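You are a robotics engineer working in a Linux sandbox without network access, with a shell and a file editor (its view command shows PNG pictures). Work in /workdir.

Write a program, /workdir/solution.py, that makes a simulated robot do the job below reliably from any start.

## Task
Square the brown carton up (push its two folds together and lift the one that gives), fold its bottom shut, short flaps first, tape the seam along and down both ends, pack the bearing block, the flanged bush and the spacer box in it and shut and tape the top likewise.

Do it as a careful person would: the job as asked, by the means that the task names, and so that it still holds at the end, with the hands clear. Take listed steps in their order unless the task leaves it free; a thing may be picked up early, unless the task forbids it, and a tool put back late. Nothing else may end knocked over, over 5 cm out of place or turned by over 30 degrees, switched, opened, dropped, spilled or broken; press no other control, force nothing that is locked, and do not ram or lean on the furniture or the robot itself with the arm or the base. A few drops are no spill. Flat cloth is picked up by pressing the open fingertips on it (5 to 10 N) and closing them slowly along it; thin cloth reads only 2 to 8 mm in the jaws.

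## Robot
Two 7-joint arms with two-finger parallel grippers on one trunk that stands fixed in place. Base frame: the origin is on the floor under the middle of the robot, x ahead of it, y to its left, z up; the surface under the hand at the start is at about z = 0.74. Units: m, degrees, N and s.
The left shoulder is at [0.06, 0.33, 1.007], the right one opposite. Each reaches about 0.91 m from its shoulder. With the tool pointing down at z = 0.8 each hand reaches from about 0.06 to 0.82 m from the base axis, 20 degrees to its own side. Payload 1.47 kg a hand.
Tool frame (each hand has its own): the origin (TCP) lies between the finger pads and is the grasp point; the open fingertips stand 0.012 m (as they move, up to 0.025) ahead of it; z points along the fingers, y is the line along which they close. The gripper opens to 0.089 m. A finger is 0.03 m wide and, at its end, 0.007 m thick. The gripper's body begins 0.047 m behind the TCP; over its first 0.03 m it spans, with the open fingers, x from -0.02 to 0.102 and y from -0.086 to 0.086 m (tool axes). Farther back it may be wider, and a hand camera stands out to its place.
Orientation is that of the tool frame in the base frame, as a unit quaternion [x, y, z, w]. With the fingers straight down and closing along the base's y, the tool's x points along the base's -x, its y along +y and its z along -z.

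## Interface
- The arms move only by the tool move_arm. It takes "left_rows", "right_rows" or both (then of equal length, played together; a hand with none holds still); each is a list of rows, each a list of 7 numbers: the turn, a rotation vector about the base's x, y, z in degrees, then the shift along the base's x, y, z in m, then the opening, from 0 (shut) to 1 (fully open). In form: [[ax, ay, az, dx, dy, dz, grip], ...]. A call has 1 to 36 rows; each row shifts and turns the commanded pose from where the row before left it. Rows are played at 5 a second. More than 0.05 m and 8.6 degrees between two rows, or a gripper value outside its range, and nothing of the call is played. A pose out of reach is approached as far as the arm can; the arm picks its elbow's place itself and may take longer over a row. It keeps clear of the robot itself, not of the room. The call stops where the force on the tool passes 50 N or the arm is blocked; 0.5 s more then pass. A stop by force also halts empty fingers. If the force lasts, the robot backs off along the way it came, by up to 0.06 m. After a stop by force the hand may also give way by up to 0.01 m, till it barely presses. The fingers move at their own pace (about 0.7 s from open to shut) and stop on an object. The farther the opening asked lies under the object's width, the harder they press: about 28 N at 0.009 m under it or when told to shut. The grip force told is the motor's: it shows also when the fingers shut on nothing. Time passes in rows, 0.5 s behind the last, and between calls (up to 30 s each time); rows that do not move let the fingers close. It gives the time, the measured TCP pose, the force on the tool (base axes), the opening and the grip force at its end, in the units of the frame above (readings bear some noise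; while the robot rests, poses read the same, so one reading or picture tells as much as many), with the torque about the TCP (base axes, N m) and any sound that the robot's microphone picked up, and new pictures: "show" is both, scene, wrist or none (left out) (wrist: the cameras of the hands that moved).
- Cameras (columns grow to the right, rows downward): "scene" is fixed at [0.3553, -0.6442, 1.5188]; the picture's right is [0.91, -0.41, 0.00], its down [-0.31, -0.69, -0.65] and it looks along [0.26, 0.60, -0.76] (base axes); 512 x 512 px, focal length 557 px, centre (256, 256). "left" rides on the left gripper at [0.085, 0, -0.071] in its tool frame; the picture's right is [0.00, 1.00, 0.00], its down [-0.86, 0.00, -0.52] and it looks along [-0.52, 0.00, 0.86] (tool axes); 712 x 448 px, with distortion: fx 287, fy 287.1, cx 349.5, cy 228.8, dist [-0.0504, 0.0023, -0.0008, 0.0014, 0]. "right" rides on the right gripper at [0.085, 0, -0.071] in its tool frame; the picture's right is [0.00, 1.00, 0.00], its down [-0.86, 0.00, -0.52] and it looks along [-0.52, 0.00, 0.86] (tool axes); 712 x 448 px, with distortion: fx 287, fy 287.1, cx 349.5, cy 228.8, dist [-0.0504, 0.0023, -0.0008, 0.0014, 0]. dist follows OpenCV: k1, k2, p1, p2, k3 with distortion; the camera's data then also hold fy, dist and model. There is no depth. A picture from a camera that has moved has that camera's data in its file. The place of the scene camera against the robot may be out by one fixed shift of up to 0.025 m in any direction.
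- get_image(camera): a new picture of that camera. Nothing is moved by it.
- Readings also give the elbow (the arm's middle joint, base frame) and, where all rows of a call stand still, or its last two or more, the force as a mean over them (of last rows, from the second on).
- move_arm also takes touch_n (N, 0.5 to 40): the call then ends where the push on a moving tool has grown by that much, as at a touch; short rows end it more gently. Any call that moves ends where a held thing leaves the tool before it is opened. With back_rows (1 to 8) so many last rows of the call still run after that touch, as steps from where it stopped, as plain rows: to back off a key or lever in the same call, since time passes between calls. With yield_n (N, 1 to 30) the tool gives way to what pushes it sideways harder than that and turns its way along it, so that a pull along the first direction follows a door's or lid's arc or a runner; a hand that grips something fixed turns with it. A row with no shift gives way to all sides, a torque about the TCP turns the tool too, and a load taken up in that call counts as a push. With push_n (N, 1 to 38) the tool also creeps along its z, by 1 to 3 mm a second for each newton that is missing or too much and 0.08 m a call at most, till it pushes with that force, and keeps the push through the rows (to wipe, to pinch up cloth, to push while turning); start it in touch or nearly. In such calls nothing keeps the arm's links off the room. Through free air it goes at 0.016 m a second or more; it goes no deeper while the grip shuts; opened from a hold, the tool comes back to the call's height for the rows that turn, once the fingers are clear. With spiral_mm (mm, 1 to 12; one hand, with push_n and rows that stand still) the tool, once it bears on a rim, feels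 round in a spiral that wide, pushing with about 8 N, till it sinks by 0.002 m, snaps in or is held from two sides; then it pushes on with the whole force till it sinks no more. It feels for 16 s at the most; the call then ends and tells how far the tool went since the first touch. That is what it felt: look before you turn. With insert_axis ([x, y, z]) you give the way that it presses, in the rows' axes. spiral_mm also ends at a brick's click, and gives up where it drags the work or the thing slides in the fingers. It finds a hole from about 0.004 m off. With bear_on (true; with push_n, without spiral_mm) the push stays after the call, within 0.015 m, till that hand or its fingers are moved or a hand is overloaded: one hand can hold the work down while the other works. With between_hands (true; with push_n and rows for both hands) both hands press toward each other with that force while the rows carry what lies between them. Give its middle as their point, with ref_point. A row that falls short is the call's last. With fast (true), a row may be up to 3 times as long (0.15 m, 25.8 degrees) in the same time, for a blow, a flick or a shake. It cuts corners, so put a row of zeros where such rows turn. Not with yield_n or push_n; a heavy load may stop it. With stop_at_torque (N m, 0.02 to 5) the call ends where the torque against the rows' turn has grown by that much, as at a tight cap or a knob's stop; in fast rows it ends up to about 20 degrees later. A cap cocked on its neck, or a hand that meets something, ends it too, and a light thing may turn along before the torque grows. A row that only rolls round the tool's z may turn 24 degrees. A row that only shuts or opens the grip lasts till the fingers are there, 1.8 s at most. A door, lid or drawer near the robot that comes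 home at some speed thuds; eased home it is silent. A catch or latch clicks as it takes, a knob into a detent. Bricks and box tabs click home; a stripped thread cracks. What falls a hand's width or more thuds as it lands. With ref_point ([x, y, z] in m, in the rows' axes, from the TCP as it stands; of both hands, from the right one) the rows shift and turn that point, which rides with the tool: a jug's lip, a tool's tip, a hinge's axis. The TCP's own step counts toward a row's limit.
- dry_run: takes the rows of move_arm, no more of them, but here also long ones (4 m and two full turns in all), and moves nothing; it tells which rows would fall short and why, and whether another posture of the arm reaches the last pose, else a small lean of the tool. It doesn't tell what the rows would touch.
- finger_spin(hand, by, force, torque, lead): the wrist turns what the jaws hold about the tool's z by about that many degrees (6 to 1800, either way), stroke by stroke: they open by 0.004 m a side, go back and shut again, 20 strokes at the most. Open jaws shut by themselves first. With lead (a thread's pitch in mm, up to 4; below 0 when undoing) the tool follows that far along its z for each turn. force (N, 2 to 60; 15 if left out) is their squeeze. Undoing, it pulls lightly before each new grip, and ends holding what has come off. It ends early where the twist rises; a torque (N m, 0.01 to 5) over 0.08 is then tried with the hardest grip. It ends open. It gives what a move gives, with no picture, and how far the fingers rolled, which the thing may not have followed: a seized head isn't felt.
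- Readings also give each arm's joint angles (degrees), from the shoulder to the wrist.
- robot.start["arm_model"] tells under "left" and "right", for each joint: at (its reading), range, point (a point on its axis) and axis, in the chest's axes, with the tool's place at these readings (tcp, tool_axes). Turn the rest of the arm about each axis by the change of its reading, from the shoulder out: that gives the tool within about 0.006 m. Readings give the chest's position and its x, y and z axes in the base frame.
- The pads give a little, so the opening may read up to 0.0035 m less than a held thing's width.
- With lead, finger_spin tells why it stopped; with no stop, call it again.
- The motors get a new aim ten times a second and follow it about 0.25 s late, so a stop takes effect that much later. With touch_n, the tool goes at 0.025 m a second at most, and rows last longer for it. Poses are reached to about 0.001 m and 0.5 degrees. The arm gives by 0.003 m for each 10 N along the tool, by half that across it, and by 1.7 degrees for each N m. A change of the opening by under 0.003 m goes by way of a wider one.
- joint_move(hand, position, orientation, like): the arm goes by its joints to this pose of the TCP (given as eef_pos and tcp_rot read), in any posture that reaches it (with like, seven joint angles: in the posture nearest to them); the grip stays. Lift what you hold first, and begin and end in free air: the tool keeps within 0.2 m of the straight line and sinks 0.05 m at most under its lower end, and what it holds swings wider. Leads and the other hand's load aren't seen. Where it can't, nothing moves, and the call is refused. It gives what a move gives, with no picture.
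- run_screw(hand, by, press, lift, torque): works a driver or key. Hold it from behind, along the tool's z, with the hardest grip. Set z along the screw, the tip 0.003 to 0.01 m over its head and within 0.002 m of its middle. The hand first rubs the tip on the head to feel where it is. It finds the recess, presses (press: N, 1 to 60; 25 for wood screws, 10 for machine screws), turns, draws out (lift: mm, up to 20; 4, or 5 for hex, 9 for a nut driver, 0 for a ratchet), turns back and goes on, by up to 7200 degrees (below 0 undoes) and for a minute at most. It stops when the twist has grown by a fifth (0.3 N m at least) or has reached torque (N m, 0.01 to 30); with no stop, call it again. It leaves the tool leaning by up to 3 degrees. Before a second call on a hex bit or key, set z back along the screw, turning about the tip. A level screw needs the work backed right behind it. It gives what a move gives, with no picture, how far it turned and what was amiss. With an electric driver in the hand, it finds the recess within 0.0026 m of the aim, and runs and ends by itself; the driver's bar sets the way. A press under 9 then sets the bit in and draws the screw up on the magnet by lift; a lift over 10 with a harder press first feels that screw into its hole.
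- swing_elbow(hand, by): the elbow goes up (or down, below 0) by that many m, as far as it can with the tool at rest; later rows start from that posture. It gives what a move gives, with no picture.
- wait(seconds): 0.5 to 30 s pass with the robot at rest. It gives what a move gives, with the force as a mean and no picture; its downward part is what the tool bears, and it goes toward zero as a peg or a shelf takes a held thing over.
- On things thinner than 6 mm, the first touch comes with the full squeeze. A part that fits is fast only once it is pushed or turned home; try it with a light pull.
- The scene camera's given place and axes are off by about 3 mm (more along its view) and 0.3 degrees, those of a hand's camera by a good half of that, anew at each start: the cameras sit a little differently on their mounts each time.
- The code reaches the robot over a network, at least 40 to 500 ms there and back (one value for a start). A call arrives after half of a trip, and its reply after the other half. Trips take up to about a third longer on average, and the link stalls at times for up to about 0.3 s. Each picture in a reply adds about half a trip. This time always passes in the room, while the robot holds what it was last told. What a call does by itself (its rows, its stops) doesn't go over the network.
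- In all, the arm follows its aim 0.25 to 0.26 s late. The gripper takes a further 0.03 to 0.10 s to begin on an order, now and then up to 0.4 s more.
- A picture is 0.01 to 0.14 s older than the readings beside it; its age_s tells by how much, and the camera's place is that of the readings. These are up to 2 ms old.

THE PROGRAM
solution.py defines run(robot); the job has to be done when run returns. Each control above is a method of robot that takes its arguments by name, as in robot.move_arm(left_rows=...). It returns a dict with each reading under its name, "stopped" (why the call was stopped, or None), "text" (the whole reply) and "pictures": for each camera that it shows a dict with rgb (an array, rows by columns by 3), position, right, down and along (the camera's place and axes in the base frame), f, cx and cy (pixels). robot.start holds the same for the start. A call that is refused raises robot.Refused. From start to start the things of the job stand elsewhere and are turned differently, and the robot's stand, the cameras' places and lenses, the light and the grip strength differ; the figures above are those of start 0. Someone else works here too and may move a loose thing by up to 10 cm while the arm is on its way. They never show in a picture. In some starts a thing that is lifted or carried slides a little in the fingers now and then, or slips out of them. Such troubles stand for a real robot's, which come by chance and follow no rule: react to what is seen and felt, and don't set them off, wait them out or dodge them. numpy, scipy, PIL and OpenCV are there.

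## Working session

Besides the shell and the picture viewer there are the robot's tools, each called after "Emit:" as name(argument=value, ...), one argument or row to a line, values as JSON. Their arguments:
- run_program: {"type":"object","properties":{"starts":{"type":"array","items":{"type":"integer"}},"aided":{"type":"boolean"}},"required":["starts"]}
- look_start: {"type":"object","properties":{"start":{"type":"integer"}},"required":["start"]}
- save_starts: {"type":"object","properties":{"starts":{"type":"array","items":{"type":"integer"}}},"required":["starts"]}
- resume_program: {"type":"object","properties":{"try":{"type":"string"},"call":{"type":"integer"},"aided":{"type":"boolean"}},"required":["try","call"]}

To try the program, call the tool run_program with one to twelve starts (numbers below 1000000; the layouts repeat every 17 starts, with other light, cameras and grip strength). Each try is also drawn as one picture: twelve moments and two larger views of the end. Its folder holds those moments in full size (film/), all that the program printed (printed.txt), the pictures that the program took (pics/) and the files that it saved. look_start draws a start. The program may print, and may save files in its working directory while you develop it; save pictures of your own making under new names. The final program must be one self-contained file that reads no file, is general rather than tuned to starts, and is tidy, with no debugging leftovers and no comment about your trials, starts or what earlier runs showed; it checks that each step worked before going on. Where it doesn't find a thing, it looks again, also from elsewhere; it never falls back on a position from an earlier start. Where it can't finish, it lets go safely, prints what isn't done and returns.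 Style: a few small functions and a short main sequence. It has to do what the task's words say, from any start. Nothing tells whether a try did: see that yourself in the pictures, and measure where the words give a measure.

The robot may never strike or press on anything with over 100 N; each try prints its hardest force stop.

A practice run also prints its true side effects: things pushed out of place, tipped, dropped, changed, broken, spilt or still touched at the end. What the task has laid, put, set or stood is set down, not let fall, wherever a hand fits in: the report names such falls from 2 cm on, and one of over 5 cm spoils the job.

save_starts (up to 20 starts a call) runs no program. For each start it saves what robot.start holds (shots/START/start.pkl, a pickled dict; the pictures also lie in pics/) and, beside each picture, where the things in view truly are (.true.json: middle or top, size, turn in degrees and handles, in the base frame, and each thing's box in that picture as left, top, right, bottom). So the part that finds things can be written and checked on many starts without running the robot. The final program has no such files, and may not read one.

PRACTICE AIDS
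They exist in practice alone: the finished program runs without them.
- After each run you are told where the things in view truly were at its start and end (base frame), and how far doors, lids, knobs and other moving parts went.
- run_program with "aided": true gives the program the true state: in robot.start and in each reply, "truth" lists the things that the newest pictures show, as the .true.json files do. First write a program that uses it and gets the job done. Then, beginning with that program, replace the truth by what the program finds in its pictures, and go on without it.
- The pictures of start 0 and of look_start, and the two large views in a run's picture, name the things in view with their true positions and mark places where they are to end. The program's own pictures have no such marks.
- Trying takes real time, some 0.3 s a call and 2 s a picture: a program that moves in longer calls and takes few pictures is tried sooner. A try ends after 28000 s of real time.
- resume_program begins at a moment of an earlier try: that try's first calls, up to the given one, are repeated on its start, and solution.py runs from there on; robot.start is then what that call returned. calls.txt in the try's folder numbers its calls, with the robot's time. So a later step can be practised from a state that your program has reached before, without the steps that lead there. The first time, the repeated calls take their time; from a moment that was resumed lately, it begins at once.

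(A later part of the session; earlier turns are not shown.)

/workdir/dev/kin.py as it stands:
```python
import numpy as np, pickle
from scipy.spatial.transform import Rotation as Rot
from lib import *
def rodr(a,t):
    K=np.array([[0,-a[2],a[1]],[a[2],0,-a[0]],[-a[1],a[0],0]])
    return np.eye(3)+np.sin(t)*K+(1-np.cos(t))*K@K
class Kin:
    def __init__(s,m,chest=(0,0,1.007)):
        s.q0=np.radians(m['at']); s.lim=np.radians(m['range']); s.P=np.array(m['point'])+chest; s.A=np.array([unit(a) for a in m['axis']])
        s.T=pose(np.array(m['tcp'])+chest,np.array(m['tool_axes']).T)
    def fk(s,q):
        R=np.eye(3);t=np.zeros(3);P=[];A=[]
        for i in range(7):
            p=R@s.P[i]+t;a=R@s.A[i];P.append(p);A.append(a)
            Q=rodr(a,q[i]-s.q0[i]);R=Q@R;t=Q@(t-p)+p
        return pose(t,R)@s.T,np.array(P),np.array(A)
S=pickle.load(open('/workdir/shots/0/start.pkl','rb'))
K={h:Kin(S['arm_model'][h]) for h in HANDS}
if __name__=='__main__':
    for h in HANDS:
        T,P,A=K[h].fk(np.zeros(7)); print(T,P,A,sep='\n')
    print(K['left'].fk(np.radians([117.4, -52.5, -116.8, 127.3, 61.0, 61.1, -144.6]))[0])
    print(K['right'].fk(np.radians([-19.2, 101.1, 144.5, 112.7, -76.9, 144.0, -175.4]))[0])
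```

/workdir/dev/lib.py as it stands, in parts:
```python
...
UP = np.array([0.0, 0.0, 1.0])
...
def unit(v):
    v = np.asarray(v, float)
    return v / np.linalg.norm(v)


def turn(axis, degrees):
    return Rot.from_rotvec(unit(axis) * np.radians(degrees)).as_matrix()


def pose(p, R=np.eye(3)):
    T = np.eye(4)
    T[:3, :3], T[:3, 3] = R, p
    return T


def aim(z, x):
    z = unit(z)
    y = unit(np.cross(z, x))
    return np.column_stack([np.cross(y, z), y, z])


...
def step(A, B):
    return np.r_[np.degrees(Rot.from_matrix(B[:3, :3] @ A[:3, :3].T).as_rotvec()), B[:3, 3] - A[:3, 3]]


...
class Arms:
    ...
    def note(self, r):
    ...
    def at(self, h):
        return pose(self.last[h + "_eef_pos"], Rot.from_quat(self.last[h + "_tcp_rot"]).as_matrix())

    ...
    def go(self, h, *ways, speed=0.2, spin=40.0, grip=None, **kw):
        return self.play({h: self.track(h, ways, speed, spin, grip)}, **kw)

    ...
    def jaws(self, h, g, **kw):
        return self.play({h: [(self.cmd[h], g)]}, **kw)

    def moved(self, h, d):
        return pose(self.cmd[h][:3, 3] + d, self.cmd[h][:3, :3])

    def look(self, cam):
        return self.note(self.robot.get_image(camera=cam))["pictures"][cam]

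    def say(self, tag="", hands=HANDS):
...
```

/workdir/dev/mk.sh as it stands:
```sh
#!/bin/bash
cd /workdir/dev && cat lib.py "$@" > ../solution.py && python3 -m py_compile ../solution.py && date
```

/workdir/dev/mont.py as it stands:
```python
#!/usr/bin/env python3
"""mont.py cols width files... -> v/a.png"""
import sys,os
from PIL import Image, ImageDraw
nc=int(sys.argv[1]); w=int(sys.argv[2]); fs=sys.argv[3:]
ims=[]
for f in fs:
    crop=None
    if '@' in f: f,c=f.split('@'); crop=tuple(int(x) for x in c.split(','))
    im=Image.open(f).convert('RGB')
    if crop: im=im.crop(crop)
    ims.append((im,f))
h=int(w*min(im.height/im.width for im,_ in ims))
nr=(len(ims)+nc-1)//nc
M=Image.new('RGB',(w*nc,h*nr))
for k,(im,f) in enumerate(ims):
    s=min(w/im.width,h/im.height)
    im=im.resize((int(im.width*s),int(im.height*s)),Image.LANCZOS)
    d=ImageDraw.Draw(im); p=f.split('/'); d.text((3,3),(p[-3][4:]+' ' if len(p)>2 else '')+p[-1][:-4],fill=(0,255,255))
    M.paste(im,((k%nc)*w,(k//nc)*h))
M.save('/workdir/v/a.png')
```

Emit:
resume_program(
  try="005_start0",
  call=13,
  aided=true,
)

```text
start 0: the program ran to its end; ended at 77 s after 29 calls; force stops 0; side effects: none; picture: runs/006_start0/film.png
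truly, at the start (base frame, m): brown carton middle [0.596, -0.143, 0.742], turned -96.0 degrees; bearing block middle [0.726, 0.14, 0.753], turned -59.0 degrees; brown carton inside top [0.552, -0.138, 0.818], turned -96.0 degrees; flanged bush middle [0.668, 0.048, 0.755], turned 69.0 degrees; spacer box middle [0.49, 0.099, 0.755], turned -81.0 degrees; brown carton back bottom flap middle [0.492, -0.283, 0.751], turned to 0.0 degrees (shut 90.0, open 0.0); brown carton front bottom flap middle [0.508, -0.134, 0.742], turned to 0.0 degrees (shut 90.0, open 0.0); brown carton left bottom flap middle [0.514, -0.109, 0.748], turned to 0.0 degrees (shut 90.0, open 0.0); brown carton right bottom flap middle [0.494, -0.308, 0.744], turned to -0.0 degrees (shut 90.0, open 0.0); brown carton back wall middle [0.581, -0.292, 0.751], turned to 178.0 degrees (shut 90.0, open 0.0); brown carton left wall middle [0.599, -0.118, 0.748], turned to 2.0 degrees (shut 90.0, open 0.0); brown carton right wall middle [0.578, -0.317, 0.744], turned to 2.0 degrees (shut 90.0, open 0.0); brown carton back top flap middle [0.669, -0.301, 0.751], turned to 0.0 degrees (shut 90.0, open 0.0); brown carton left top flap middle [0.683, -0.126, 0.748], turned to 0.0 degrees (shut 90.0, open 0.0); brown carton front top flap middle [0.684, -0.152, 0.742], turned to 0.0 degrees (shut 90.0, open 0.0); brown carton right top flap middle [0.663, -0.325, 0.744], turned to -0.0 degrees (shut 90.0, open 0.0)
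truly, at the end (base frame, m): brown carton middle [0.599, -0.126, 0.742], turned -96.0 degrees; bearing block middle [0.726, 0.14, 0.753], turned -59.0 degrees; brown carton inside top [0.554, -0.121, 0.818], turned -96.0 degrees; flanged bush middle [0.668, 0.048, 0.755], turned 69.0 degrees; spacer box middle [0.49, 0.099, 0.755], turned -81.0 degrees; brown carton left wall middle [0.601, -0.1, 0.756], turned to 7.7 degrees (shut 90.0, open 0.0); brown carton left top flap middle [0.686, -0.109, 0.756], turned to 0.0 degrees (shut 90.0, open 0.0); brown carton left bottom flap middle [0.517, -0.091, 0.756], turned to 0.0 degrees (shut 90.0, open 0.0); brown carton front top flap middle [0.687, -0.136, 0.742], turned to -0.0 degrees (shut 90.0, open 0.0); brown carton front bottom flap middle [0.51, -0.117, 0.742], turned to 0.0 degrees (shut 90.0, open 0.0); brown carton back wall middle [0.583, -0.274, 0.766], turned to 172.3 degrees (shut 90.0, open 0.0); brown carton back top flap middle [0.671, -0.283, 0.766], turned to 0.0 degrees (shut 90.0, open 0.0); brown carton back bottom flap middle [0.494, -0.264, 0.766], turned to 0.0 degrees (shut 90.0, open 0.0); brown carton right bottom flap middle [0.495, -0.291, 0.752], turned to -0.0 degrees (shut 90.0, open 0.0); leaflet middle [0.864, -0.205, 0.873], turned -86.0 degrees; red tape gun middle [0.606, -0.577, 0.769], turned 33.0 degrees
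truly, parts that move: brown carton back bottom flap turns from 90 (shut) to 0 (open) degrees: 0 at the start, 0 to 0 on the way, 0 at the end; brown carton front bottom flap turns from 90 (shut) to 0 (open) degrees: 0 at the start, 0 to 0 on the way, 0 at the end; brown carton left bottom flap turns from 90 (shut) to 0 (open) degrees: 0 at the start, 0 to 0 on the way, 0 at the end; brown carton right bottom flap turns from 90 (shut) to 0 (open) degrees: -0 at the start, -0 to -0 on the way, -0 at the end; brown carton back wall turns from 90 (shut) to 0 (open) degrees: 178 at the start, 144.6 to 178 on the way, 172.3 at the end; brown carton left wall turns from 90 (shut) to 0 (open) degrees: 2 at the start, 2 to 35.4 on the way, 7.7 at the end; brown carton right wall turns from 90 (shut) to 0 (open) degrees: 2 at the start, 2 to 35.4 on the way, 7.7 at the end; brown carton back top flap turns from 90 (shut) to 0 (open) degrees: 0 at the start, 0 to 0 on the way, 0 at the end
-0.5, 0.3, 0.2] w=0.089 | r p=[ 0.575  -0.3544  0.8299] e=[-0.2  8.2 -0.3] ea=1.1 F=[-0.4, 0.0, -0.6] w=0.0889
## released t=22 walls L/R/B 9.1 9.1 170.9 | bot LRFB 0.0 -0.0 0.0 0.0 | top 0.0 -0.0 0.0 0.0 | [0.597, -0.137, 0.742] yaw -96.0 tilt 0 | F [-0.5, 0.3, 0.2] [-0.4, 0.0, -0.6]
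 t=23.2 | l p=[ 0.6044 -0.0457  0.8105] e=[-3.9 -7.4  0.1] ea=0.2 F=[0.6, 0.0, 0.7] w=0.089 | r p=[ 0.575  -0.3536  0.8302] e=[-0.2  9.  -0. ] ea=1.1 F=[0.5, -0.6, -0.7] w=0.0889
## later t=26 walls L/R/B 9.1 9.1 170.9 | bot LRFB 0.0 -0.0 0.0 0.0 | top 0.0 -0.0 0.0 0.0 | [0.597, -0.137, 0.742] yaw -96.0 tilt 0 | F [-0.3, 0.6, 0.3] [0.3, 0.0, 0.4]
[-0.52, -0.88, -0.22]
## to 34.55 t=32 walls L/R/B 16.3 16.3 163.7 | bot LRFB 0.0 -0.0 0.0 0.0 | top 0.0 -0.0 0.0 0.0 | [0.599, -0.123, 0.756] yaw -96.0 tilt 8 | F [-0.5, 0.9, -1.0] [-0.5, -0.6, 0.4]
[-0.17, -0.33, -0.08]
## to 60 t=35 walls L/R/B 18.7 18.7 161.3 | bot LRFB 0.0 -0.0 0.0 0.0 | top 0.0 -0.0 0.0 0.0 | [0.599, -0.119, 0.774] yaw -96.0 tilt 19 | F [0.7, 0.0, 1.0] [0.1, -0.6, -0.5]
## released t=39 walls L/R/B 7.7 7.7 172.3 | bot LRFB 0.0 -0.0 0.0 ? | top 0.0 -0.0 -0.0 0.0 | [0.599, -0.126, 0.742] yaw -96.0 tilt 0 | F [0.9, 0.1, -0.3] [0.9, -0.4, -0.9]
[0.01, 0.19, -0.06]
## to 48.85 t=44 walls L/R/B 7.7 7.7 172.3 | bot LRFB 0.0 -0.0 0.0 0.0 | top 0.0 -0.0 -0.0 0.0 | [0.599, -0.126, 0.742] yaw -96.0 tilt 0 | F [1.5, 0.1, 0.2] [0.2, 0.3, -0.3]
[0.01, 0.23, -0.02]
## to 90 t=48 walls L/R/B 7.7 7.7 172.3 | bot LRFB 0.0 -0.0 0.0 0.0 | top 0.0 -0.0 -0.0 0.0 | [0.599, -0.126, 0.742] yaw -96.0 tilt 0 | F [-0.1, -0.3, 0.6] [-0.2, 0.0, 0.8]
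## released t=52 walls L/R/B 7.7 7.7 172.3 | bot LRFB 0.0 -0.0 0.0 0.0 | top 0.0 -0.0 -0.0 0.0 | [0.599, -0.126, 0.742] yaw -96.0 tilt 0 | F [0.6, -0.2, 0.2] [0.5, -0.2, 0.3]
[-0.13, 0.11, 0.1]
## to 53.85 t=58 walls L/R/B 7.7 7.7 172.3 | bot LRFB 0.0 -0.0 0.0 0.0 | top 0.0 -0.0 -0.0 0.0 | [0.599, -0.126, 0.742] yaw -96.0 tilt 0 | F [0.0, 0.1, -0.3] [0.9, 0.0, 0.4]
[0.23, 0.07, 0.11]
## to 100 t=61 walls L/R/B 7.7 7.7 172.3 | bot LRFB 0.0 -0.0 0.0 0.0 | top 0.0 -0.0 -0.0 0.0 | [0.599, -0.126, 0.742] yaw -96.0 tilt 0 | F [-0.5, 0.5, 0.9] [-0.3, -0.6, 0.1]
## released t=65 walls L/R/B 7.7 7.7 172.3 | bot LRFB 0.0 -0.0 0.0 0.0 | top 0.0 -0.0 -0.0 0.0 | [0.599, -0.126, 0.742] yaw -96.0 tilt 0 | F [0.2, 0.0, 0.6] [0.1, -0.1, -0.1]
## later t=76 walls L/R/B 7.7 7.7 172.3 | bot LRFB 0.0 -0.0 0.0 0.0 | top 0.0 -0.0 -0.0 0.0 | [0.599, -0.126, 0.742] yaw -96.0 tilt 0 | F [0.1, -0.3, 0.0] [0.4, -0.7, 0.1]
```

```bash
cd /workdir/dev && cat >> lib.py <<'EOF'


CAM = pose([0.085, 0, -0.071], aim([-0.5168, 0, 0.8561], [0, 1, 0]))


def cam_pose(p, target, up=(1, 0, 0)):
    """tool pose that puts the hand camera at p, looking at target, with the picture's top towards up"""
    z = unit(np.subtract(target, p))
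    return pose(p, aim(z, np.cross(z, up))) @ np.linalg.inv(CAM)


def project(pic, P):
    Q = (np.asarray(P, float) - pic["position"]) @ np.array([pic["right"], pic["down"], pic["along"]]).T
    x, y = Q[..., 0] / Q[..., 2], Q[..., 1] / Q[..., 2]
    if pic.get("dist") is not None:
        k1, k2, p1, p2, k3 = pic["dist"]
        r = x * x + y * y
        s = 1 + r * (k1 + r * (k2 + r * k3))
        x, y = x * s + 2 * p1 * x * y + p2 * (r + 2 * x * x), y * s + p1 * (r + 2 * y * y) + 2 * p2 * x * y
    return np.stack([pic["f"] * x + pic["cx"], pic.get("fy", pic["f"]) * y + pic["cy"]], -1)


def rays(pic, uv):
    K = np.array([[pic["f"], 0, pic["cx"]], [0, pic.get("fy", pic["f"]), pic["cy"]], [0, 0, 1.0]])
    xy = cv2.undistortPoints(np.asarray(uv, float).reshape(-1, 1, 2), K, np.asarray(pic.get("dist", np.zeros(5)), float))[:, 0]
    return np.c_[xy, np.ones(len(xy))] @ np.array([pic["right"], pic["down"], pic["along"]])


def on_level(pic, uv, z):
    d = rays(pic, uv)
    return pic["position"] + d * ((z - pic["position"][2]) / d[:, 2:])


def jmove(A, h, T, like=None):
    kw = {} if like is None else {"like": [float(v) for v in like]}
    r = A.note(A.robot.joint_move(hand=h, position=[float(v) for v in T[:3, 3]], orientation=[float(v) for v in Rot.from_matrix(T[:3, :3]).as_quat()], **kw))
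    A.cmd[h] = T
    if r["stopped"]:
        print("   JSTOP", r["stopped"]); A.cmd[h] = A.at(h)
    return r


sd = lambda a: np.sin(np.radians(a))
cd = lambda a: np.cos(np.radians(a))
inv = np.linalg.inv
EOF
cat > util.py <<'EOF'
from lib import *
from PIL import Image
def load(f):
    p=json.load(open(f[:-4]+'.json')); p={k:(np.array(v) if isinstance(v,list) else v) for k,v in p.items()}
    p['rgb']=np.array(Image.open(f).convert('RGB')); return p
def rectify(pic,F,xr,yr,res):
    """picture of the plane z=0 of frame F; x to the right, y up"""
    X,Y=np.meshgrid(np.arange(xr[0],xr[1],res),np.arange(yr[1],yr[0],-res))
    P=np.stack([X,Y,0*X],-1)@F[:3,:3].T+F[:3,3]
    uv=project(pic,P).astype(np.float32)
    return cv2.remap(pic['rgb'],uv[...,0],uv[...,1],cv2.INTER_CUBIC)
def grid(im,xr,yr,res,stp=0.01):
    im=im.copy()
    for x in np.arange(np.ceil(xr[0]/stp-1e-6),xr[1]/stp)*stp:
        for y in np.arange(np.ceil(yr[0]/stp-1e-6),yr[1]/stp)*stp:
            cv2.circle(im,(int(round((x-xr[0])/res)),int(round((yr[1]-y)/res))),1,(0,255,255),-1)
            cv2.putText(im,f'{y*1000:.0f}',(0,int((yr[1]-y)/res)+3),0,0.3,(0,255,0))
        cv2.putText(im,f'{x*1000:.0f}',(int((x-xr[0])/res)-8,10),0,0.3,(0,255,0))
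    return im
def save(im,f='/workdir/v/a.png'): Image.fromarray(im).save(f)
EOF
cat > e4.py <<'EOF'

def run(robot):
    A = Arms(robot)
    jmove(A, "right", cam_pose([0.68, -0.41, 1.04], [0.68, -0.41, 0.74])); A.say(); print(A.last["right_joint angles"])
    A.look("right")
    A.go("right", cam_pose([0.775, -0.405, 0.945], [0.775, -0.405, 0.74]), show="wrist"); A.say()
    A.go("right", cam_pose([0.56, -0.435, 0.945], [0.56, -0.435, 0.74]), show="wrist"); A.say()
    A.go("right", cam_pose([0.62, -0.65, 1.0], [0.62, -0.41, 0.74], [0, 1, 0]), cam_pose([0.66, -0.64, 0.86], [0.63, -0.41, 0.77], [0, 0, 1]), show="wrist"); A.say()
    print(A.truth["red tape gun"])
EOF
./mk.sh e4.py
```

```text
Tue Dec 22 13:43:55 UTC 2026
```

Emit:
run_program(
  starts=[5],
  aided=true,
)

```text
start 5: the program ran to its end; ended at 9 s after 5 calls; force stops 0; side effects: none; picture: runs/007_start5/film.png
truly, at the start (base frame, m): brown carton middle [0.63, 0.005, 0.742], turned -90.0 degrees; bearing block middle [0.682, 0.145, 0.753], turned 7.0 degrees; brown carton inside top [0.585, 0.005, 0.818], turned -90.0 degrees; flanged bush middle [0.753, 0.316, 0.755], turned 25.0 degrees; spacer box middle [0.827, 0.238, 0.755], turned -4.0 degrees; brown carton back bottom flap middle [0.541, -0.145, 0.751], turned to 0.0 degrees (shut 90.0, open 0.0); brown carton right bottom flap middle [0.545, -0.17, 0.744], turned to -0.0 degrees (shut 90.0, open 0.0); brown carton front bottom flap middle [0.541, 0.005, 0.742], turned to 0.0 degrees (shut 90.0, open 0.0); brown carton left bottom flap middle [0.545, 0.03, 0.748], turned to 0.0 degrees (shut 90.0, open 0.0); brown carton back wall middle [0.63, -0.145, 0.751], turned to 178.0 degrees (shut 90.0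, open 0.0); brown carton right wall middle [0.63, -0.17, 0.744], turned to 2.0 degrees (shut 90.0, open 0.0); brown carton left wall middle [0.63, 0.03, 0.748], turned to 2.0 degrees (shut 90.0, open 0.0); brown carton back top flap middle [0.719, -0.145, 0.751], turned to 0.0 degrees (shut 90.0, open 0.0); brown carton front top flap middle [0.719, 0.005, 0.742], turned to 0.0 degrees (shut 90.0, open 0.0); brown carton left top flap middle [0.715, 0.03, 0.748], turned to 0.0 degrees (shut 90.0, open 0.0); red tape gun middle [0.634, -0.406, 0.769], turned 10.0 degrees
truly, at the end (base frame, m): brown carton middle [0.63, 0.005, 0.742], turned -90.0 degrees; bearing block middle [0.682, 0.145, 0.753], turned 7.0 degrees; brown carton inside top [0.585, 0.005, 0.818], turned -90.0 degrees; flanged bush middle [0.753, 0.316, 0.755], turned 25.0 degrees; spacer box middle [0.827, 0.238, 0.755], turned -4.0 degrees; red tape gun middle [0.634, -0.406, 0.769], turned 10.0 degrees; brown carton right wall middle [0.63, -0.17, 0.744], turned to 2.0 degrees (shut 90.0, open 0.0); brown carton right bottom flap middle [0.545, -0.17, 0.744], turned to -0.0 degrees (shut 90.0, open 0.0); brown carton right top flap middle [0.715, -0.17, 0.744], turned to -0.0 degrees (shut 90.0, open 0.0); brown carton back wall middle [0.63, -0.145, 0.751], turned to 178.0 degrees (shut 90.0, open 0.0); brown carton back bottom flap middle [0.541, -0.145, 0.751], turned to 0.0 degrees (shut 90.0, open 0.0); brown carton back top flap middle [0.719, -0.145, 0.751], turned to 0.0 degrees (shut 90.0, open 0.0)
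truly, parts that move: brown carton back bottom flap turns from 90 (shut) to 0 (open) degrees: 0 at the start, 0 to 0 on the way, 0 at the end; brown carton right bottom flap turns from 90 (shut) to 0 (open) degrees: -0 at the start, -0 to -0 on the way, -0 at the end; brown carton front bottom flap turns from 90 (shut) to 0 (open) degrees: 0 at the start, 0 to 0 on the way, 0 at the end; brown carton left bottom flap turns from 90 (shut) to 0 (open) degrees: 0 at the start, 0 to 0 on the way, 0 at the end; brown carton back wall turns from 90 (shut) to 0 (open) degrees: 178 at the start, 178 to 178 on the way, 178 at the end; brown carton right wall turns from 90 (shut) to 0 (open) degrees: 2 at the start, 2 to 2 on the way, 2 at the end; brown carton left wall turns from 90 (shut) to 0 (open) degrees: 2 at the start, 2 to 2 on the way, 2 at the end; brown carton back top flap turns from 90 (shut) to 0 (open) degrees: 0 at the start, 0 to 0 on the way, 0 at the end
 t=3.0 | l p=[0.3708 0.2771 1.0816] e=[0. 0. 0.] ea=0.0 F=[-0.2, -0.6, -0.6] w=0.0887 | r p=[ 0.6433 -0.4103  0.9356] e=[-0.6 -0.3  0.3] ea=0.3 F=[0.3, -0.9, 0.5] w=0.0886
[30.8, 11.4, -38.7, 123.4, 32.9, 18.9, -34.0]
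 t=4.7 | l p=[0.3707 0.2772 1.0816] e=[-0.1  0.1  0. ] ea=0.0 F=[0.6, 0.4, -0.8] w=0.0887 | r p=[ 0.7371 -0.4054  0.8393] e=[-1.8 -0.4 -1. ] ea=0.2 F=[-0.2, 0.0, 0.1] w=0.0886
 t=6.6 | l p=[0.3708 0.2772 1.0817] e=[0.  0.1 0.1] ea=0.1 F=[-0.4, -0.2, -0.9] w=0.0887 | r p=[ 0.524  -0.4357  0.8408] e=[ 0.1 -0.7  0.5] ea=0.4 F=[0.8, 0.3, -0.1] w=0.0886
   STOP: stopped in row 11 (right hand): the arm was blocked; the commanded pose is now the measured one
 t=9.4 | l p=[0.3706 0.2774 1.0817] e=[-0.2  0.3  0.1] ea=0.0 F=[-0.4, 0.9, 0.2] w=0.0887 | r p=[ 0.594  -0.5528  0.8838] e=[0. 0. 0.] ea=0.0 F=[0.2, 1.6, -0.8] w=0.0886
{'name': 'red tape gun', 'centre': [0.634, -0.406, 0.769], 'size': [0.307, 0.125, 0.058], 'yaw': 10.0, 'tilt': 0, 'foot_top_z': [0.74, 0.798], 'handles': [[0.545, -0.439, 0.769]], 't': 9.4}
```

```bash
cd /workdir/dev && ls ../runs/007_start5/pics/*png && python3 - <<'EOF'
from util import *
import glob
fs=sorted(glob.glob('../runs/007_start5/pics/*_right.png'))[1:]
P=[load(f) for f in fs]
F=lambda z: pose([0.634,-0.406,z],turn(UP,10))
a=grid(rectify(P[0],F(0.793),(-0.18,0.18),(-0.08,0.08),0.00025),(-0.18,0.18),(-0.08,0.08),0.00025)
b=grid(rectify(P[1],F(0.794),(0.08,0.17),(-0.06,0.02),0.000125),(0.08,0.17),(-0.06,0.02),0.000125,0.005)
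M=np.zeros((1280,1440,3),np.uint8); M[:640]=a[:640,:1440]; M[640:,:720]=b[:640,:720]; M[640:640+448,720:720+712]=P[3]['rgb']
save(M)
EOF
```

```text
../runs/007_start5/pics/000_left.png
../runs/007_start5/pics/000_right.png
../runs/007_start5/pics/000_scene.png
../runs/007_start5/pics/002_right.png
../runs/007_start5/pics/003_right.png
../runs/007_start5/pics/004_right.png
../runs/007_start5/pics/006_right.png
```

View /workdir/v/a.png

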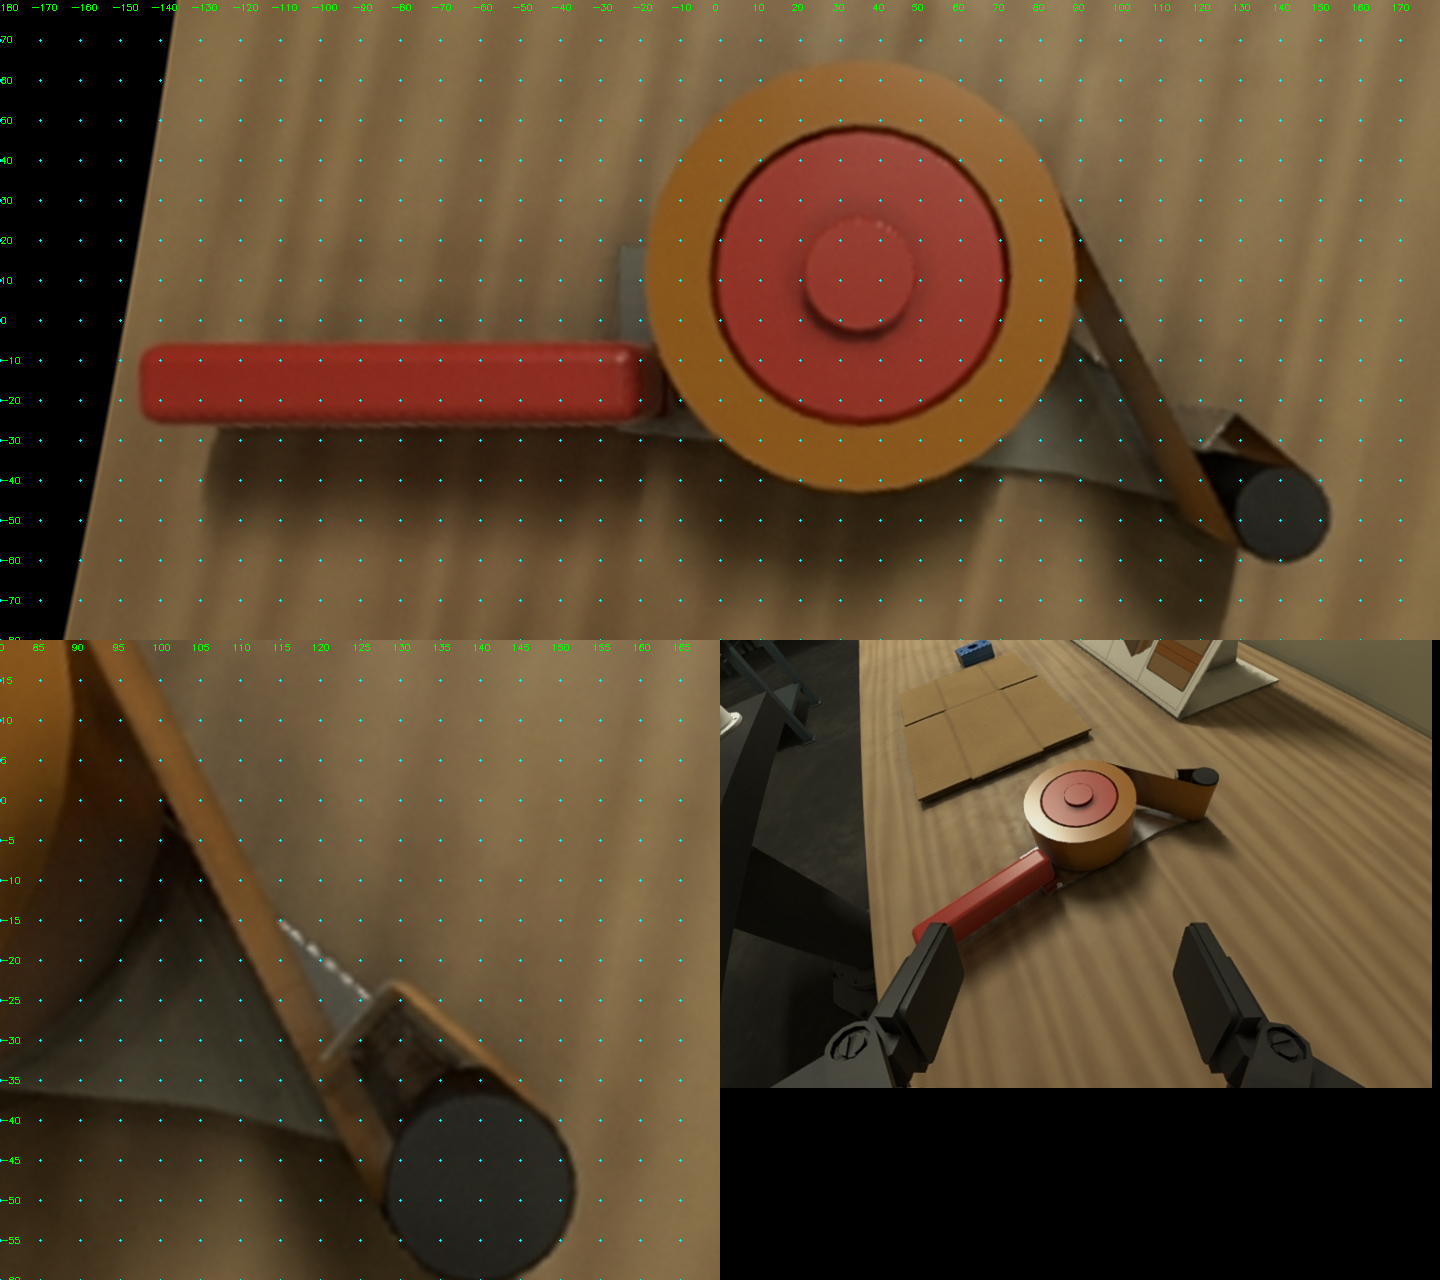

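```bash
cd /workdir/dev && python3 - <<'EOF'
s=open('kin.py').read()
s=s[:s.index("if __name__")]
s+='''
def ik(h,T,q,iters=60,centre=0.0):
    k=K[h]; q=np.array(q,float); mid=k.lim.mean(1); half=(k.lim[:,1]-k.lim[:,0])/2
    for i in range(iters):
        F,P,A=k.fk(q); d=step(F,T); e=np.r_[np.radians(d[:3])*0.3,d[3:]]
        J=np.r_[A.T*0.3,np.cross(A,F[:3,3]-P).T]
        Jp=J.T@np.linalg.inv(J@J.T+1e-4*np.eye(6))
        dq=Jp@e
        if centre and i<iters-8: dq+=(np.eye(7)-Jp@J)@(-centre*((q-mid)/half)**5)
        m=np.abs(dq).max()
        if m>0.4: dq*=0.4/m
        q=np.clip(q+dq,k.lim[:,0],k.lim[:,1])
        if not centre and np.linalg.norm(e)<1e-5: break
    return q,np.linalg.norm(e)
def sols(h,T,n=30,seed=0):
    rng=np.random.default_rng(seed); k=K[h]; out=[]
    for _ in range(n):
        q,e=ik(h,T,rng.uniform(k.lim[:,0],k.lim[:,1])*0.7,80,0.3)
        if e<1e-3 and not any(np.abs(q-o).max()<0.5 for o in out): out.append(q)
    return out
def margin(h,q): return np.degrees(np.minimum(q-K[h].lim[:,0],K[h].lim[:,1]-q)).min()
def show(h,T,tag='',n=30,top=3):
    ss=sorted(sols(h,T,n),key=lambda q:-margin(h,q))
    print(tag,h,len(ss))
    for q in ss[:top]:
        F,P,A=K[h].fk(q); print('   ',np.round(np.degrees(q)).astype(int).tolist(),'m',round(margin(h,q)),'elbow',P[3].round(2),'wrist',P[5].round(2))
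'''
open('kin.py','w').write(s)
EOF
python3 - <<'EOF'
from kin import *
def hold(g,front): # tool in gun frame (origin: roller axis, mid width)
    return pose([-0.195,0.0315,0.004],aim([sd(g),0,-cd(g)],[1 if front else -1,0,0]))
def gun(p,t,al):
    t=unit(t); x=-UP*cd(al)-t*sd(al); z=np.cross(UP,t); return pose(p,aim(z,x))
for front in (1,0):
  for g in (0,30):
    if not front and g: continue
    for t in ([-1,0,0],[0,1,0]):
        for al,s,z in ((-30,-0.115,0.80),(45,0.115,0.8)):
            show('right',gun(np.array([0.55,-0.1,z])+np.array(t)*s,t,al)@hold(g,front),f'front {front} g {g} t {t} al {al}',n=16,top=2)
EOF
```

```text
front 1 g 0 t [-1, 0, 0] al -30 right 0
front 1 g 0 t [-1, 0, 0] al 45 right 10
    [-54, 45, 44, 150, -109, -60, 140] m 31 elbow [ 0.23 -0.5   1.19] wrist [ 0.33 -0.35  0.88]
    [-57, -13, 51, 163, 89, 102, -20] m 18 elbow [ 0.08 -0.28  1.3 ] wrist [ 0.29 -0.35  1.03]
front 1 g 0 t [0, 1, 0] al -30 right 2
    [102, 69, -85, 159, -169, 58, 95] m 6 elbow [ 0.05 -0.05  1.11] wrist [ 0.3  -0.27  0.99]
    [66, 82, -73, 156, 12, -91, -74] m 4 elbow [ 0.23 -0.08  1.03] wrist [ 0.3  -0.41  0.93]
front 1 g 0 t [0, 1, 0] al 45 right 5
    [99, 43, -49, 107, -96, 48, -76] m 74 elbow [ 0.06 -0.1   1.2 ] wrist [0.3  0.09 1.03]
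    [46, 32, 17, 109, -119, 77, -84] m 56 elbow [ 0.19 -0.18  1.23] wrist [0.3  0.08 1.02]
front 1 g 30 t [-1, 0, 0] al -30 right 0
front 1 g 30 t [-1, 0, 0] al 45 right 7
    [-99, 64, 98, 160, -158, -8, -147] m 17 elbow [ 0.07 -0.59  1.14] wrist [ 0.3  -0.35  1.04]
    [81, -64, -82, 160, -158, -8, -147] m 17 elbow [ 0.07 -0.59  1.14] wrist [ 0.3  -0.35  1.04]
front 1 g 30 t [0, 1, 0] al -30 right 6
    [72, -72, -89, 146, -135, 22, -83] m 35 elbow [ 0.02 -0.61  1.1 ] wrist [ 0.34 -0.47  1.03]
    [-108, 73, 91, 146, -135, 23, -84] m 35 elbow [ 0.02 -0.61  1.1 ] wrist [ 0.34 -0.47  1.03]
front 1 g 30 t [0, 1, 0] al 45 right 3
    [36, 43, 38, 86, -95, 90, -108] m 67 elbow [ 0.23 -0.17  1.19] wrist [0.32 0.15 1.08]
    [79, 39, -24, 87, -63, 64, -112] m 63 elbow [ 0.12 -0.12  1.2 ] wrist [0.32 0.15 1.08]
front 0 g 0 t [-1, 0, 0] al -30 right 0
front 0 g 0 t [-1, 0, 0] al 45 right 4
    [-64, 54, 52, 149, -117, -51, -34] m 32 elbow [ 0.21 -0.54  1.15] wrist [ 0.33 -0.35  0.89]
    [-59, -14, 54, 163, 89, 103, 160] m 15 elbow [ 0.08 -0.27  1.3 ] wrist [ 0.29 -0.35  1.03]
front 0 g 0 t [0, 1, 0] al -30 right 3
    [73, -84, -99, 157, 167, 51, 132] m 8 elbow [ 0.02 -0.62  1.03] wrist [ 0.3  -0.41  0.97]
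    [102, 76, -83, 159, -168, 57, -79] m 7 elbow [ 0.05 -0.04  1.07] wrist [ 0.3  -0.27  0.98]
front 0 g 0 t [0, 1, 0] al 45 right 6
    [39, 34, 25, 109, -121, 80, 94] m 54 elbow [ 0.2  -0.19  1.22] wrist [0.3  0.08 1.02]
    [-82, -76, 126, 79, 114, -42, -85] m 40 elbow [ 0.06 -0.04  1.05] wrist [0.3  0.18 0.9 ]
```

```bash
cd /workdir/dev && cat >> lib.py <<'EOF'


def gun_true(A):
    g = A.truth["red tape gun"]
    return pose(g["centre"], turn(UP, g["yaw"])) @ pose([0.140, -0.0485, 0])


def hold_gun(g=30, front=1):
    return pose([-0.195, 0.0315, 0.004], aim([sd(g), 0, -cd(g)], [1 if front else -1, 0, 0]))


def gun_pose(p, t, al):
    t = unit(t)
    return pose(p, aim(np.cross(UP, t), -UP * cd(al) - t * sd(al)))


def lifted(T, dz):
    return pose([0, 0, dz]) @ T


def feel(A, h, tag=""):
    T = A.cmd[h]
    r = A.go(h, T, T, T)
    e = step(T, A.at(h))
    print(tag, f"t={r['time']:.0f}", "F", r.get(h + "_mean force"), "T", r[h + "_torque"], "w", r[h + "_width"], r[h + "_finger_force"], "e", np.round(e[:3], 1), np.round(e[3:] * 1000, 1), [l for l in r["text"].split("\n") if "sound" in l or "hear" in l])
    return r
EOF
cat > e5.py <<'EOF'

def run(robot):
    A = Arms(robot)
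    G = gun_true(A); H = hold_gun()
    jmove(A, "right", lifted(G @ H, 0.1))
    A.go("right", lifted(G @ H, 0.05), grip=0.5)
    A.go("right", G @ H, speed=0.08); A.say()
    A.jaws("right", 0, show="wrist"); feel(A, "right", "gripped")
    A.go("right", lifted(G @ H, 0.015), speed=0.03); feel(A, "right", "lifted"); A.look("right"); print(A.truth["red tape gun"])
    A.go("right", lifted(G @ H, 0.15), speed=0.1); feel(A, "right", "lifted")
    t = [0, 1, 0]
    W = lambda y, z, al: gun_pose([0.64, y, z], t, al) @ H
    A.go("right", lifted(W(-0.15, 0.80, 20), 0.03), speed=0.15, spin=30); feel(A, "right", "up"); print(A.last["right_joint angles"])
    A.look("right"); print(A.truth["red tape gun"])
    jmove(A, "left", pose([0.53, 0.085, 0.85], aim([0, -0.5, -0.86], [0, -1, 0])))
    A.go("left", pose([0.53, 0.10, 0.79], aim([0, -0.86, -0.5], [0, 0, 1])), grip=0)
    A.go("left", A.moved("left", [0, 0, -0.03]), speed=0.01, touch_n=3)
    A.go("left", A.moved("left", [0, 0, -0.008])); feel(A, "left", "press"); A.look("left"); A.look("scene")
    A.go("right", W(-0.2, 0.775, 20))
    r = A.go("right", W(-0.2, 0.75, 20), speed=0.01, touch_n=2); print(r["text"])
    z = (A.at("right") @ inv(H))[2, 3]; print("z", z)
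    A.go("right", W(-0.2, z - 0.003, 20)); feel(A, "right", "pressed"); A.look("left")
    for y in (-0.19, -0.17, -0.14, -0.11):
        r = A.go("right", W(y, z - 0.003, 20), speed=0.03); print(r["right_force"], r["text"].split("chest axes")[1][40:]); feel(A, "right", f"roll {y}")
    A.look("left"); A.look("scene"); print(list(A.truth))
EOF
./mk.sh e5.py
```

```text
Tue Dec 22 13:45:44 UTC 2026
```

Emit:
run_program(
  starts=[5],
  aided=true,
)

```text
start 5: the program ran to its end; ended at 51 s after 35 calls; force stops 0; side effects: carton left bottom is still touched; tape gun is still touched; picture: runs/008_start5/film.png
truly, at the start (base frame, m): brown carton middle [0.63, 0.005, 0.742], turned -90.0 degrees; bearing block middle [0.682, 0.145, 0.753], turned 7.0 degrees; brown carton inside top [0.585, 0.005, 0.818], turned -90.0 degrees; flanged bush middle [0.753, 0.316, 0.755], turned 25.0 degrees; spacer box middle [0.827, 0.238, 0.755], turned -4.0 degrees; brown carton back bottom flap middle [0.541, -0.145, 0.751], turned to 0.0 degrees (shut 90.0, open 0.0); brown carton right bottom flap middle [0.545, -0.17, 0.744], turned to -0.0 degrees (shut 90.0, open 0.0); brown carton front bottom flap middle [0.541, 0.005, 0.742], turned to 0.0 degrees (shut 90.0, open 0.0); brown carton left bottom flap middle [0.545, 0.03, 0.748], turned to 0.0 degrees (shut 90.0, open 0.0); brown carton back wall middle [0.63, -0.145, 0.751], turned to 178.0 degrees (shut 90.0, open 0.0); brown carton right wall middle [0.63, -0.17, 0.744], turned to 2.0 degrees (shut 90.0, open 0.0); brown carton left wall middle [0.63, 0.03, 0.748], turned to 2.0 degrees (shut 90.0, open 0.0); brown carton back top flap middle [0.719, -0.145, 0.751], turned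 to 0.0 degrees (shut 90.0, open 0.0); brown carton front top flap middle [0.719, 0.005, 0.742], turned to 0.0 degrees (shut 90.0, open 0.0); brown carton left top flap middle [0.715, 0.03, 0.748], turned to 0.0 degrees (shut 90.0, open 0.0); red tape gun middle [0.634, -0.406, 0.769], turned 10.0 degrees
truly, at the end (base frame, m): brown carton middle [0.631, 0.004, 0.742], turned -90.0 degrees; bearing block middle [0.682, 0.145, 0.753], turned 7.0 degrees; brown carton inside top [0.587, 0.004, 0.818], turned -90.0 degrees; flanged bush middle [0.753, 0.316, 0.755], turned 25.0 degrees; spacer box middle [0.827, 0.238, 0.755], turned -4.0 degrees; brown carton left bottom flap middle [0.547, 0.029, 0.748], turned to 0.4 degrees (shut 90.0, open 0.0); red tape gun middle [0.642, -0.109, 0.915], turned -90.0 degrees; brown carton front bottom flap middle [0.543, 0.004, 0.742], turned to -0.0 degrees (shut 90.0, open 0.0); brown carton left wall middle [0.631, 0.029, 0.748], turned to 2.0 degrees (shut 90.0, open 0.0); brown carton left top flap middle [0.716, 0.028, 0.748], turned to 0.0 degrees (shut 90.0, open 0.0); brown carton front top flap middle [0.72, 0.003, 0.742], turned to 0.0 degrees (shut 90.0, open 0.0); brown carton back wall middle [0.631, -0.146, 0.751], turned to 178.0 degrees (shut 90.0, open 0.0); brown carton back top flap middle [0.72, -0.147, 0.751], turned to 0.0 degrees (shut 90.0, open 0.0); brown carton right wall middle [0.631, -0.172, 0.744], turned to 2.0 degrees (shut 90.0, open 0.0); brown carton back bottom flap middle [0.542, -0.146, 0.751], turned to 0.0 degrees (shut 90.0, open 0.0); brown carton right bottom flap middle [0.546, -0.171, 0.744], turned to -0.0 degrees (shut 90.0, open 0.0)
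truly, parts that move: brown carton back bottom flap turns from 90 (shut) to 0 (open) degrees: 0 at the start, 0 to 0 on the way, 0 at the end; brown carton right bottom flap turns from 90 (shut) to 0 (open) degrees: -0 at the start, -0 to -0 on the way, -0 at the end; brown carton front bottom flap turns from 90 (shut) to 0 (open) degrees: 0 at the start, -0.1 to 0 on the way, -0 at the end; brown carton left bottom flap turns from 90 (shut) to 0 (open) degrees: 0 at the start, 0 to 0.5 on the way, 0.4 at the end; brown carton back wall turns from 90 (shut) to 0 (open) degrees: 178 at the start, 178 to 178 on the way, 178 at the end; brown carton right wall turns from 90 (shut) to 0 (open) degrees: 2 at the start, 2 to 2 on the way, 2 at the end; brown carton left wall turns from 90 (shut) to 0 (open) degrees: 2 at the start, 2 to 2 on the way, 2 at the end; brown carton back top flap turns from 90 (shut) to 0 (open) degrees: 0 at the start, 0 to 0 on the way, 0 at the end
, -0.03] w 0.0221 28.0 e [-0.2 -0.2 -0. ] [-0.7 -0.3  1.2] []
[85.1, 38.9, -61.2, 95.2, 145.8, -24.6, 58.8]
{'name': 'red tape gun', 'centre': [0.641, -0.148, 0.98], 'size': [0.307, 0.125, 0.058], 'yaw': -89.0, 'tilt': 90, 'foot_top_z': [0.815, 1.146], 'handles': [[0.64, -0.1, 1.062]], 't': 25.4}
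press t=34 F [-4.66, 3.02, 17.63] T [-0.16, 0.13, -0.06] w 0.0003 21.9 e [-0.7 -0.2 -0.2] [ 1.3 -0.8  7.1] []
time: 38.1
left_eef_pos: [0.531, 0.0994, 0.7727]
left_tcp_rot: [-0.61, 0.613, -0.356, -0.355]
left_force: [0.0, 0.5, 3.0]
left_torque: [0.0, 0.02, -0.05]
left_width: 0.0003
left_finger_force: 22.6
left_joint angles: [-19.8, 38.0, 29.0, 119.4, 68.2, 47.1, -144.9]
left_elbow: [0.2749, 0.3789, 1.2108]
right_eef_pos: [0.6353, -0.1629, 0.9595]
right_tcp_rot: [-0.087, 0.852, -0.152, 0.494]
right_force: [-0.2, 0.1, -4.2]
right_torque: [0.19, 0.0, 0.02]
right_width: 0.0221
right_finger_force: 27.9
right_joint angles: [90.1, 47.9, -69.8, 108.7, 147.3, -9.0, 66.0]
right_elbow: [0.1069, -0.1016, 1.19]
right joints allow a turn about the tool's z of: [140.0, -320.0]
chest position: [0.0, -0.0, 1.007]
chest axes: [[1.0, 0.0, 0.0], [0.0, 1.0, 0.0], [0.0, 0.0, 1.0]]
stopped in row 8 (right hand): the force on the tool changed by as much as was asked; the commanded pose now lies on the row's line, as far along as the tool got
z 0.7656117728035114
pressed t=40 F [-0.03, 0.7, 2.8] T [0.03, 0.06, -0.03] w 0.0221 27.8 e [-0.3 -0.3  0. ] [-0.7  0.2  2.4] []
[-0.5, 0.3, 3.2] [-0.0001, 0.0, 1.0]]
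roll -0.19 t=42 F [-0.07, -0.8, 2.76] T [-0.2, -0.02, -0.03] w 0.0221 27.9 e [-0.6 -0.  -0. ] [-0.8 -0.4  2.1] []
[0.8, -0.4, 4.2] [-0.0002, 0.0, 1.0]]
roll -0.17 t=45 F [0.1, -0.56, 4.62] T [-0.3, 0.02, -0.02] w 0.0221 28.0 e [-0.7 -0.  -0.1] [0.4 0.  2.2] []
[0.1, -0.2, 3.8] [-0.0001, 0.0, 1.0]]
roll -0.14 t=48 F [0.05, -0.78, 4.61] T [-0.27, 0.03, 0.04] w 0.0221 27.7 e [-0.6 -0.  -0. ] [-0.4 -0.1  2.5] []
[-0.2, -1.1, 5.3] [-0.0001, 0.0, 1.0]]
roll -0.11 t=50 F [-0.13, -0.4, 4.5] T [-0.24, 0.0, -0.02] w 0.0221 28.4 e [-0.6 -0.  -0. ] [ 0.4 -0.7  2.7] []
['brown carton', 'bearing block', 'brown carton inside', 'flanged bush', 'spacer box', 'brown carton back bottom flap', 'brown carton right bottom flap', 'brown carton front bottom flap', 'brown carton left bottom flap', 'brown carton back wall', 'brown carton right wall', 'brown carton left wall', 'brown carton back top flap', 'brown carton front top flap', 'brown carton left top flap', 'red tape gun', 'brown carton right top flap']
```

```bash
cd /workdir/runs/008_start5; head -7 printed.txt | cut -c1-250; ls pics/*png | tr '\n' ' '; /workdir/dev/mont.py 2 712 $(ls pics/*_right.png | tail -1) $(ls pics/*_left.png | tail -2)  $(ls pics/*_scene.png | tail -1)
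```

```text
 t=5.5 | l p=[0.3707 0.2772 1.0816] e=[-0.1  0.1  0. ] ea=0.0 F=[0.2, 0.3, 0.1] w=0.0887 | r p=[ 0.5845 -0.4324  0.7749] e=[ 1.7 -0.1  1.9] ea=0.1 F=[0.7, -0.4, -0.1] w=0.0446
gripped t=8 F [0.24, 0.17, 2.47] T [0.02, 0.23, 0.04] w 0.0221 28.2 e [-0.1  0.1 -0. ] [ 1.  -0.1  1.4] []
lifted t=11 F [-0.13, -0.04, -4.06] T [-0.16, 0.32, 0.01] w 0.0221 27.8 e [ 0.  -0.1  0.2] [-0.3 -1.2  0.5] []
{'name': 'red tape gun', 'centre': [0.633, -0.407, 0.783], 'size': [0.307, 0.125, 0.058], 'yaw': 10.0, 'tilt': 0, 'foot_top_z': [0.753, 0.814], 'handles': [[0.544, -0.44, 0.783]], 't': 11.1}
lifted t=15 F [-0.02, -0.07, -4.09] T [-0.15, 0.32, -0.04] w 0.0221 28.1 e [ 0.  -0.1  0.1] [-1.1 -0.3  0.4] []
up t=25 F [0.1, -0.04, -4.06] T [0.24, 0.03, -0.03] w 0.0221 28.0 e [-0.2 -0.2 -0. ] [-0.7 -0.3  1.2] []
[85.1, 38.9, -61.2, 95.2, 145.8, -24.6, 58.8]
pics/000_left.png pics/000_right.png pics/000_scene.png pics/005_right.png pics/010_right.png pics/016_right.png pics/023_left.png pics/024_scene.png pics/030_left.png pics/040_left.png pics/041_scene.png 
```

View /workdir/v/a.png

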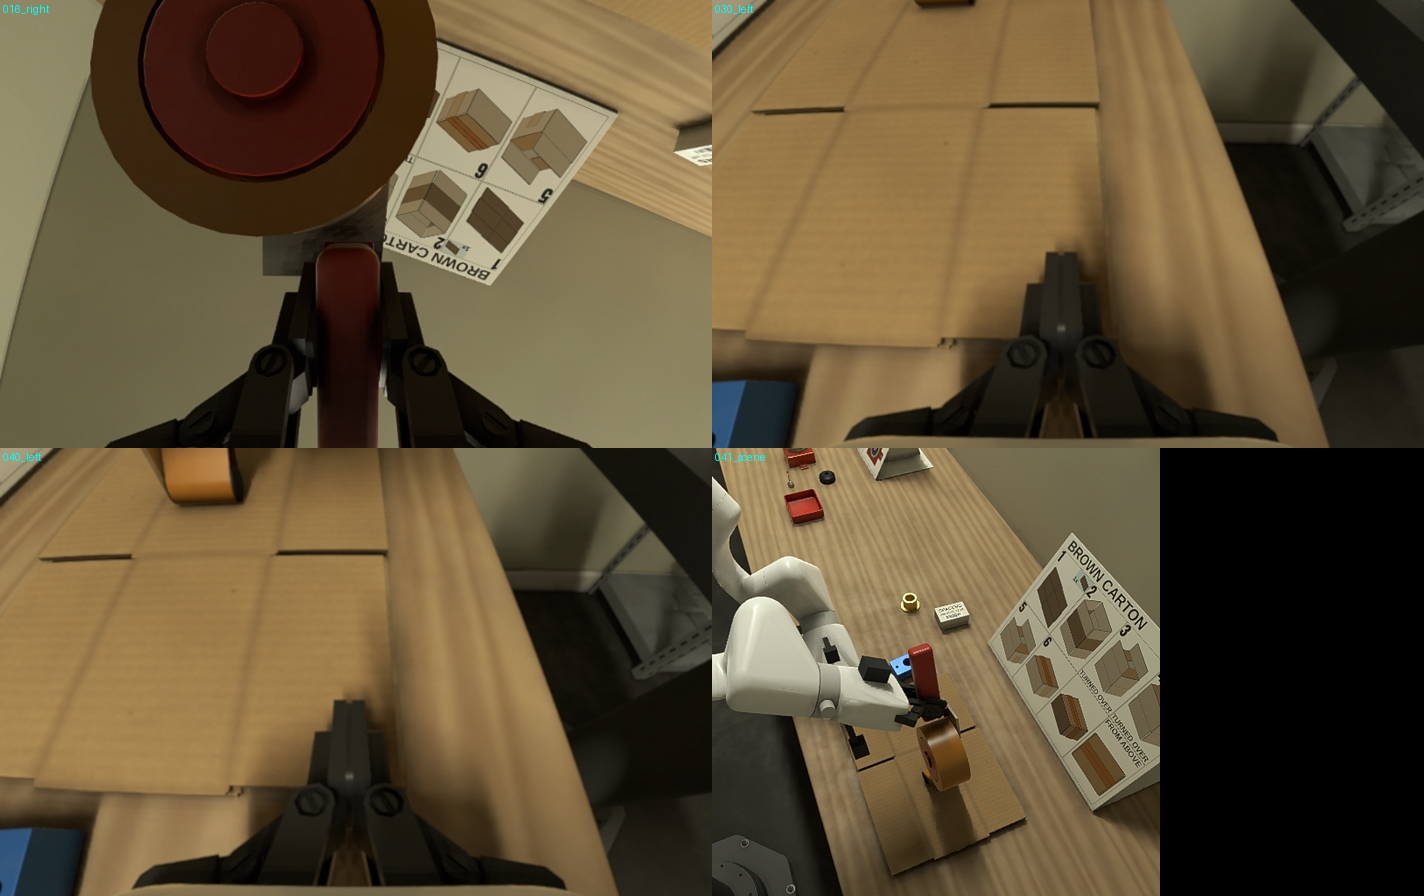

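```bash
cd /workdir/dev && cat > e5.py <<'EOF'

def run(robot):
    A = Arms(robot)
    H = hold_gun()
    t = [0, 1, 0]
    W = lambda y, z, al: gun_pose([0.64, y, z], t, al) @ H
    A.go("left", A.moved("left", [0, 0, 0.03]))
    A.cmd["left"] = A.at("left")
    A.go("left", pose([0.53, 0.08, 0.79], aim([0, -0.91, -0.42], [0, 0, 1])))
    A.go("left", pose([0.53, 0.08, 0.766], aim([0, -0.91, -0.42], [0, 0, 1])), speed=0.02); feel(A, "left", "press")
    z = 0.7656
    A.go("right", W(-0.06, z, 20), speed=0.03); feel(A, "right", "on")
    A.look("scene")
    for dz in (0.008, 0.02, 0.05):
        A.go("right", W(-0.06, z + dz, 20), speed=0.03); feel(A, "right", f"lift {dz}")
    A.look("left"); A.look("scene"); feel(A, "left", "press")
EOF
./mk.sh e5.py
```

```text
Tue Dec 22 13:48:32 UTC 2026
```

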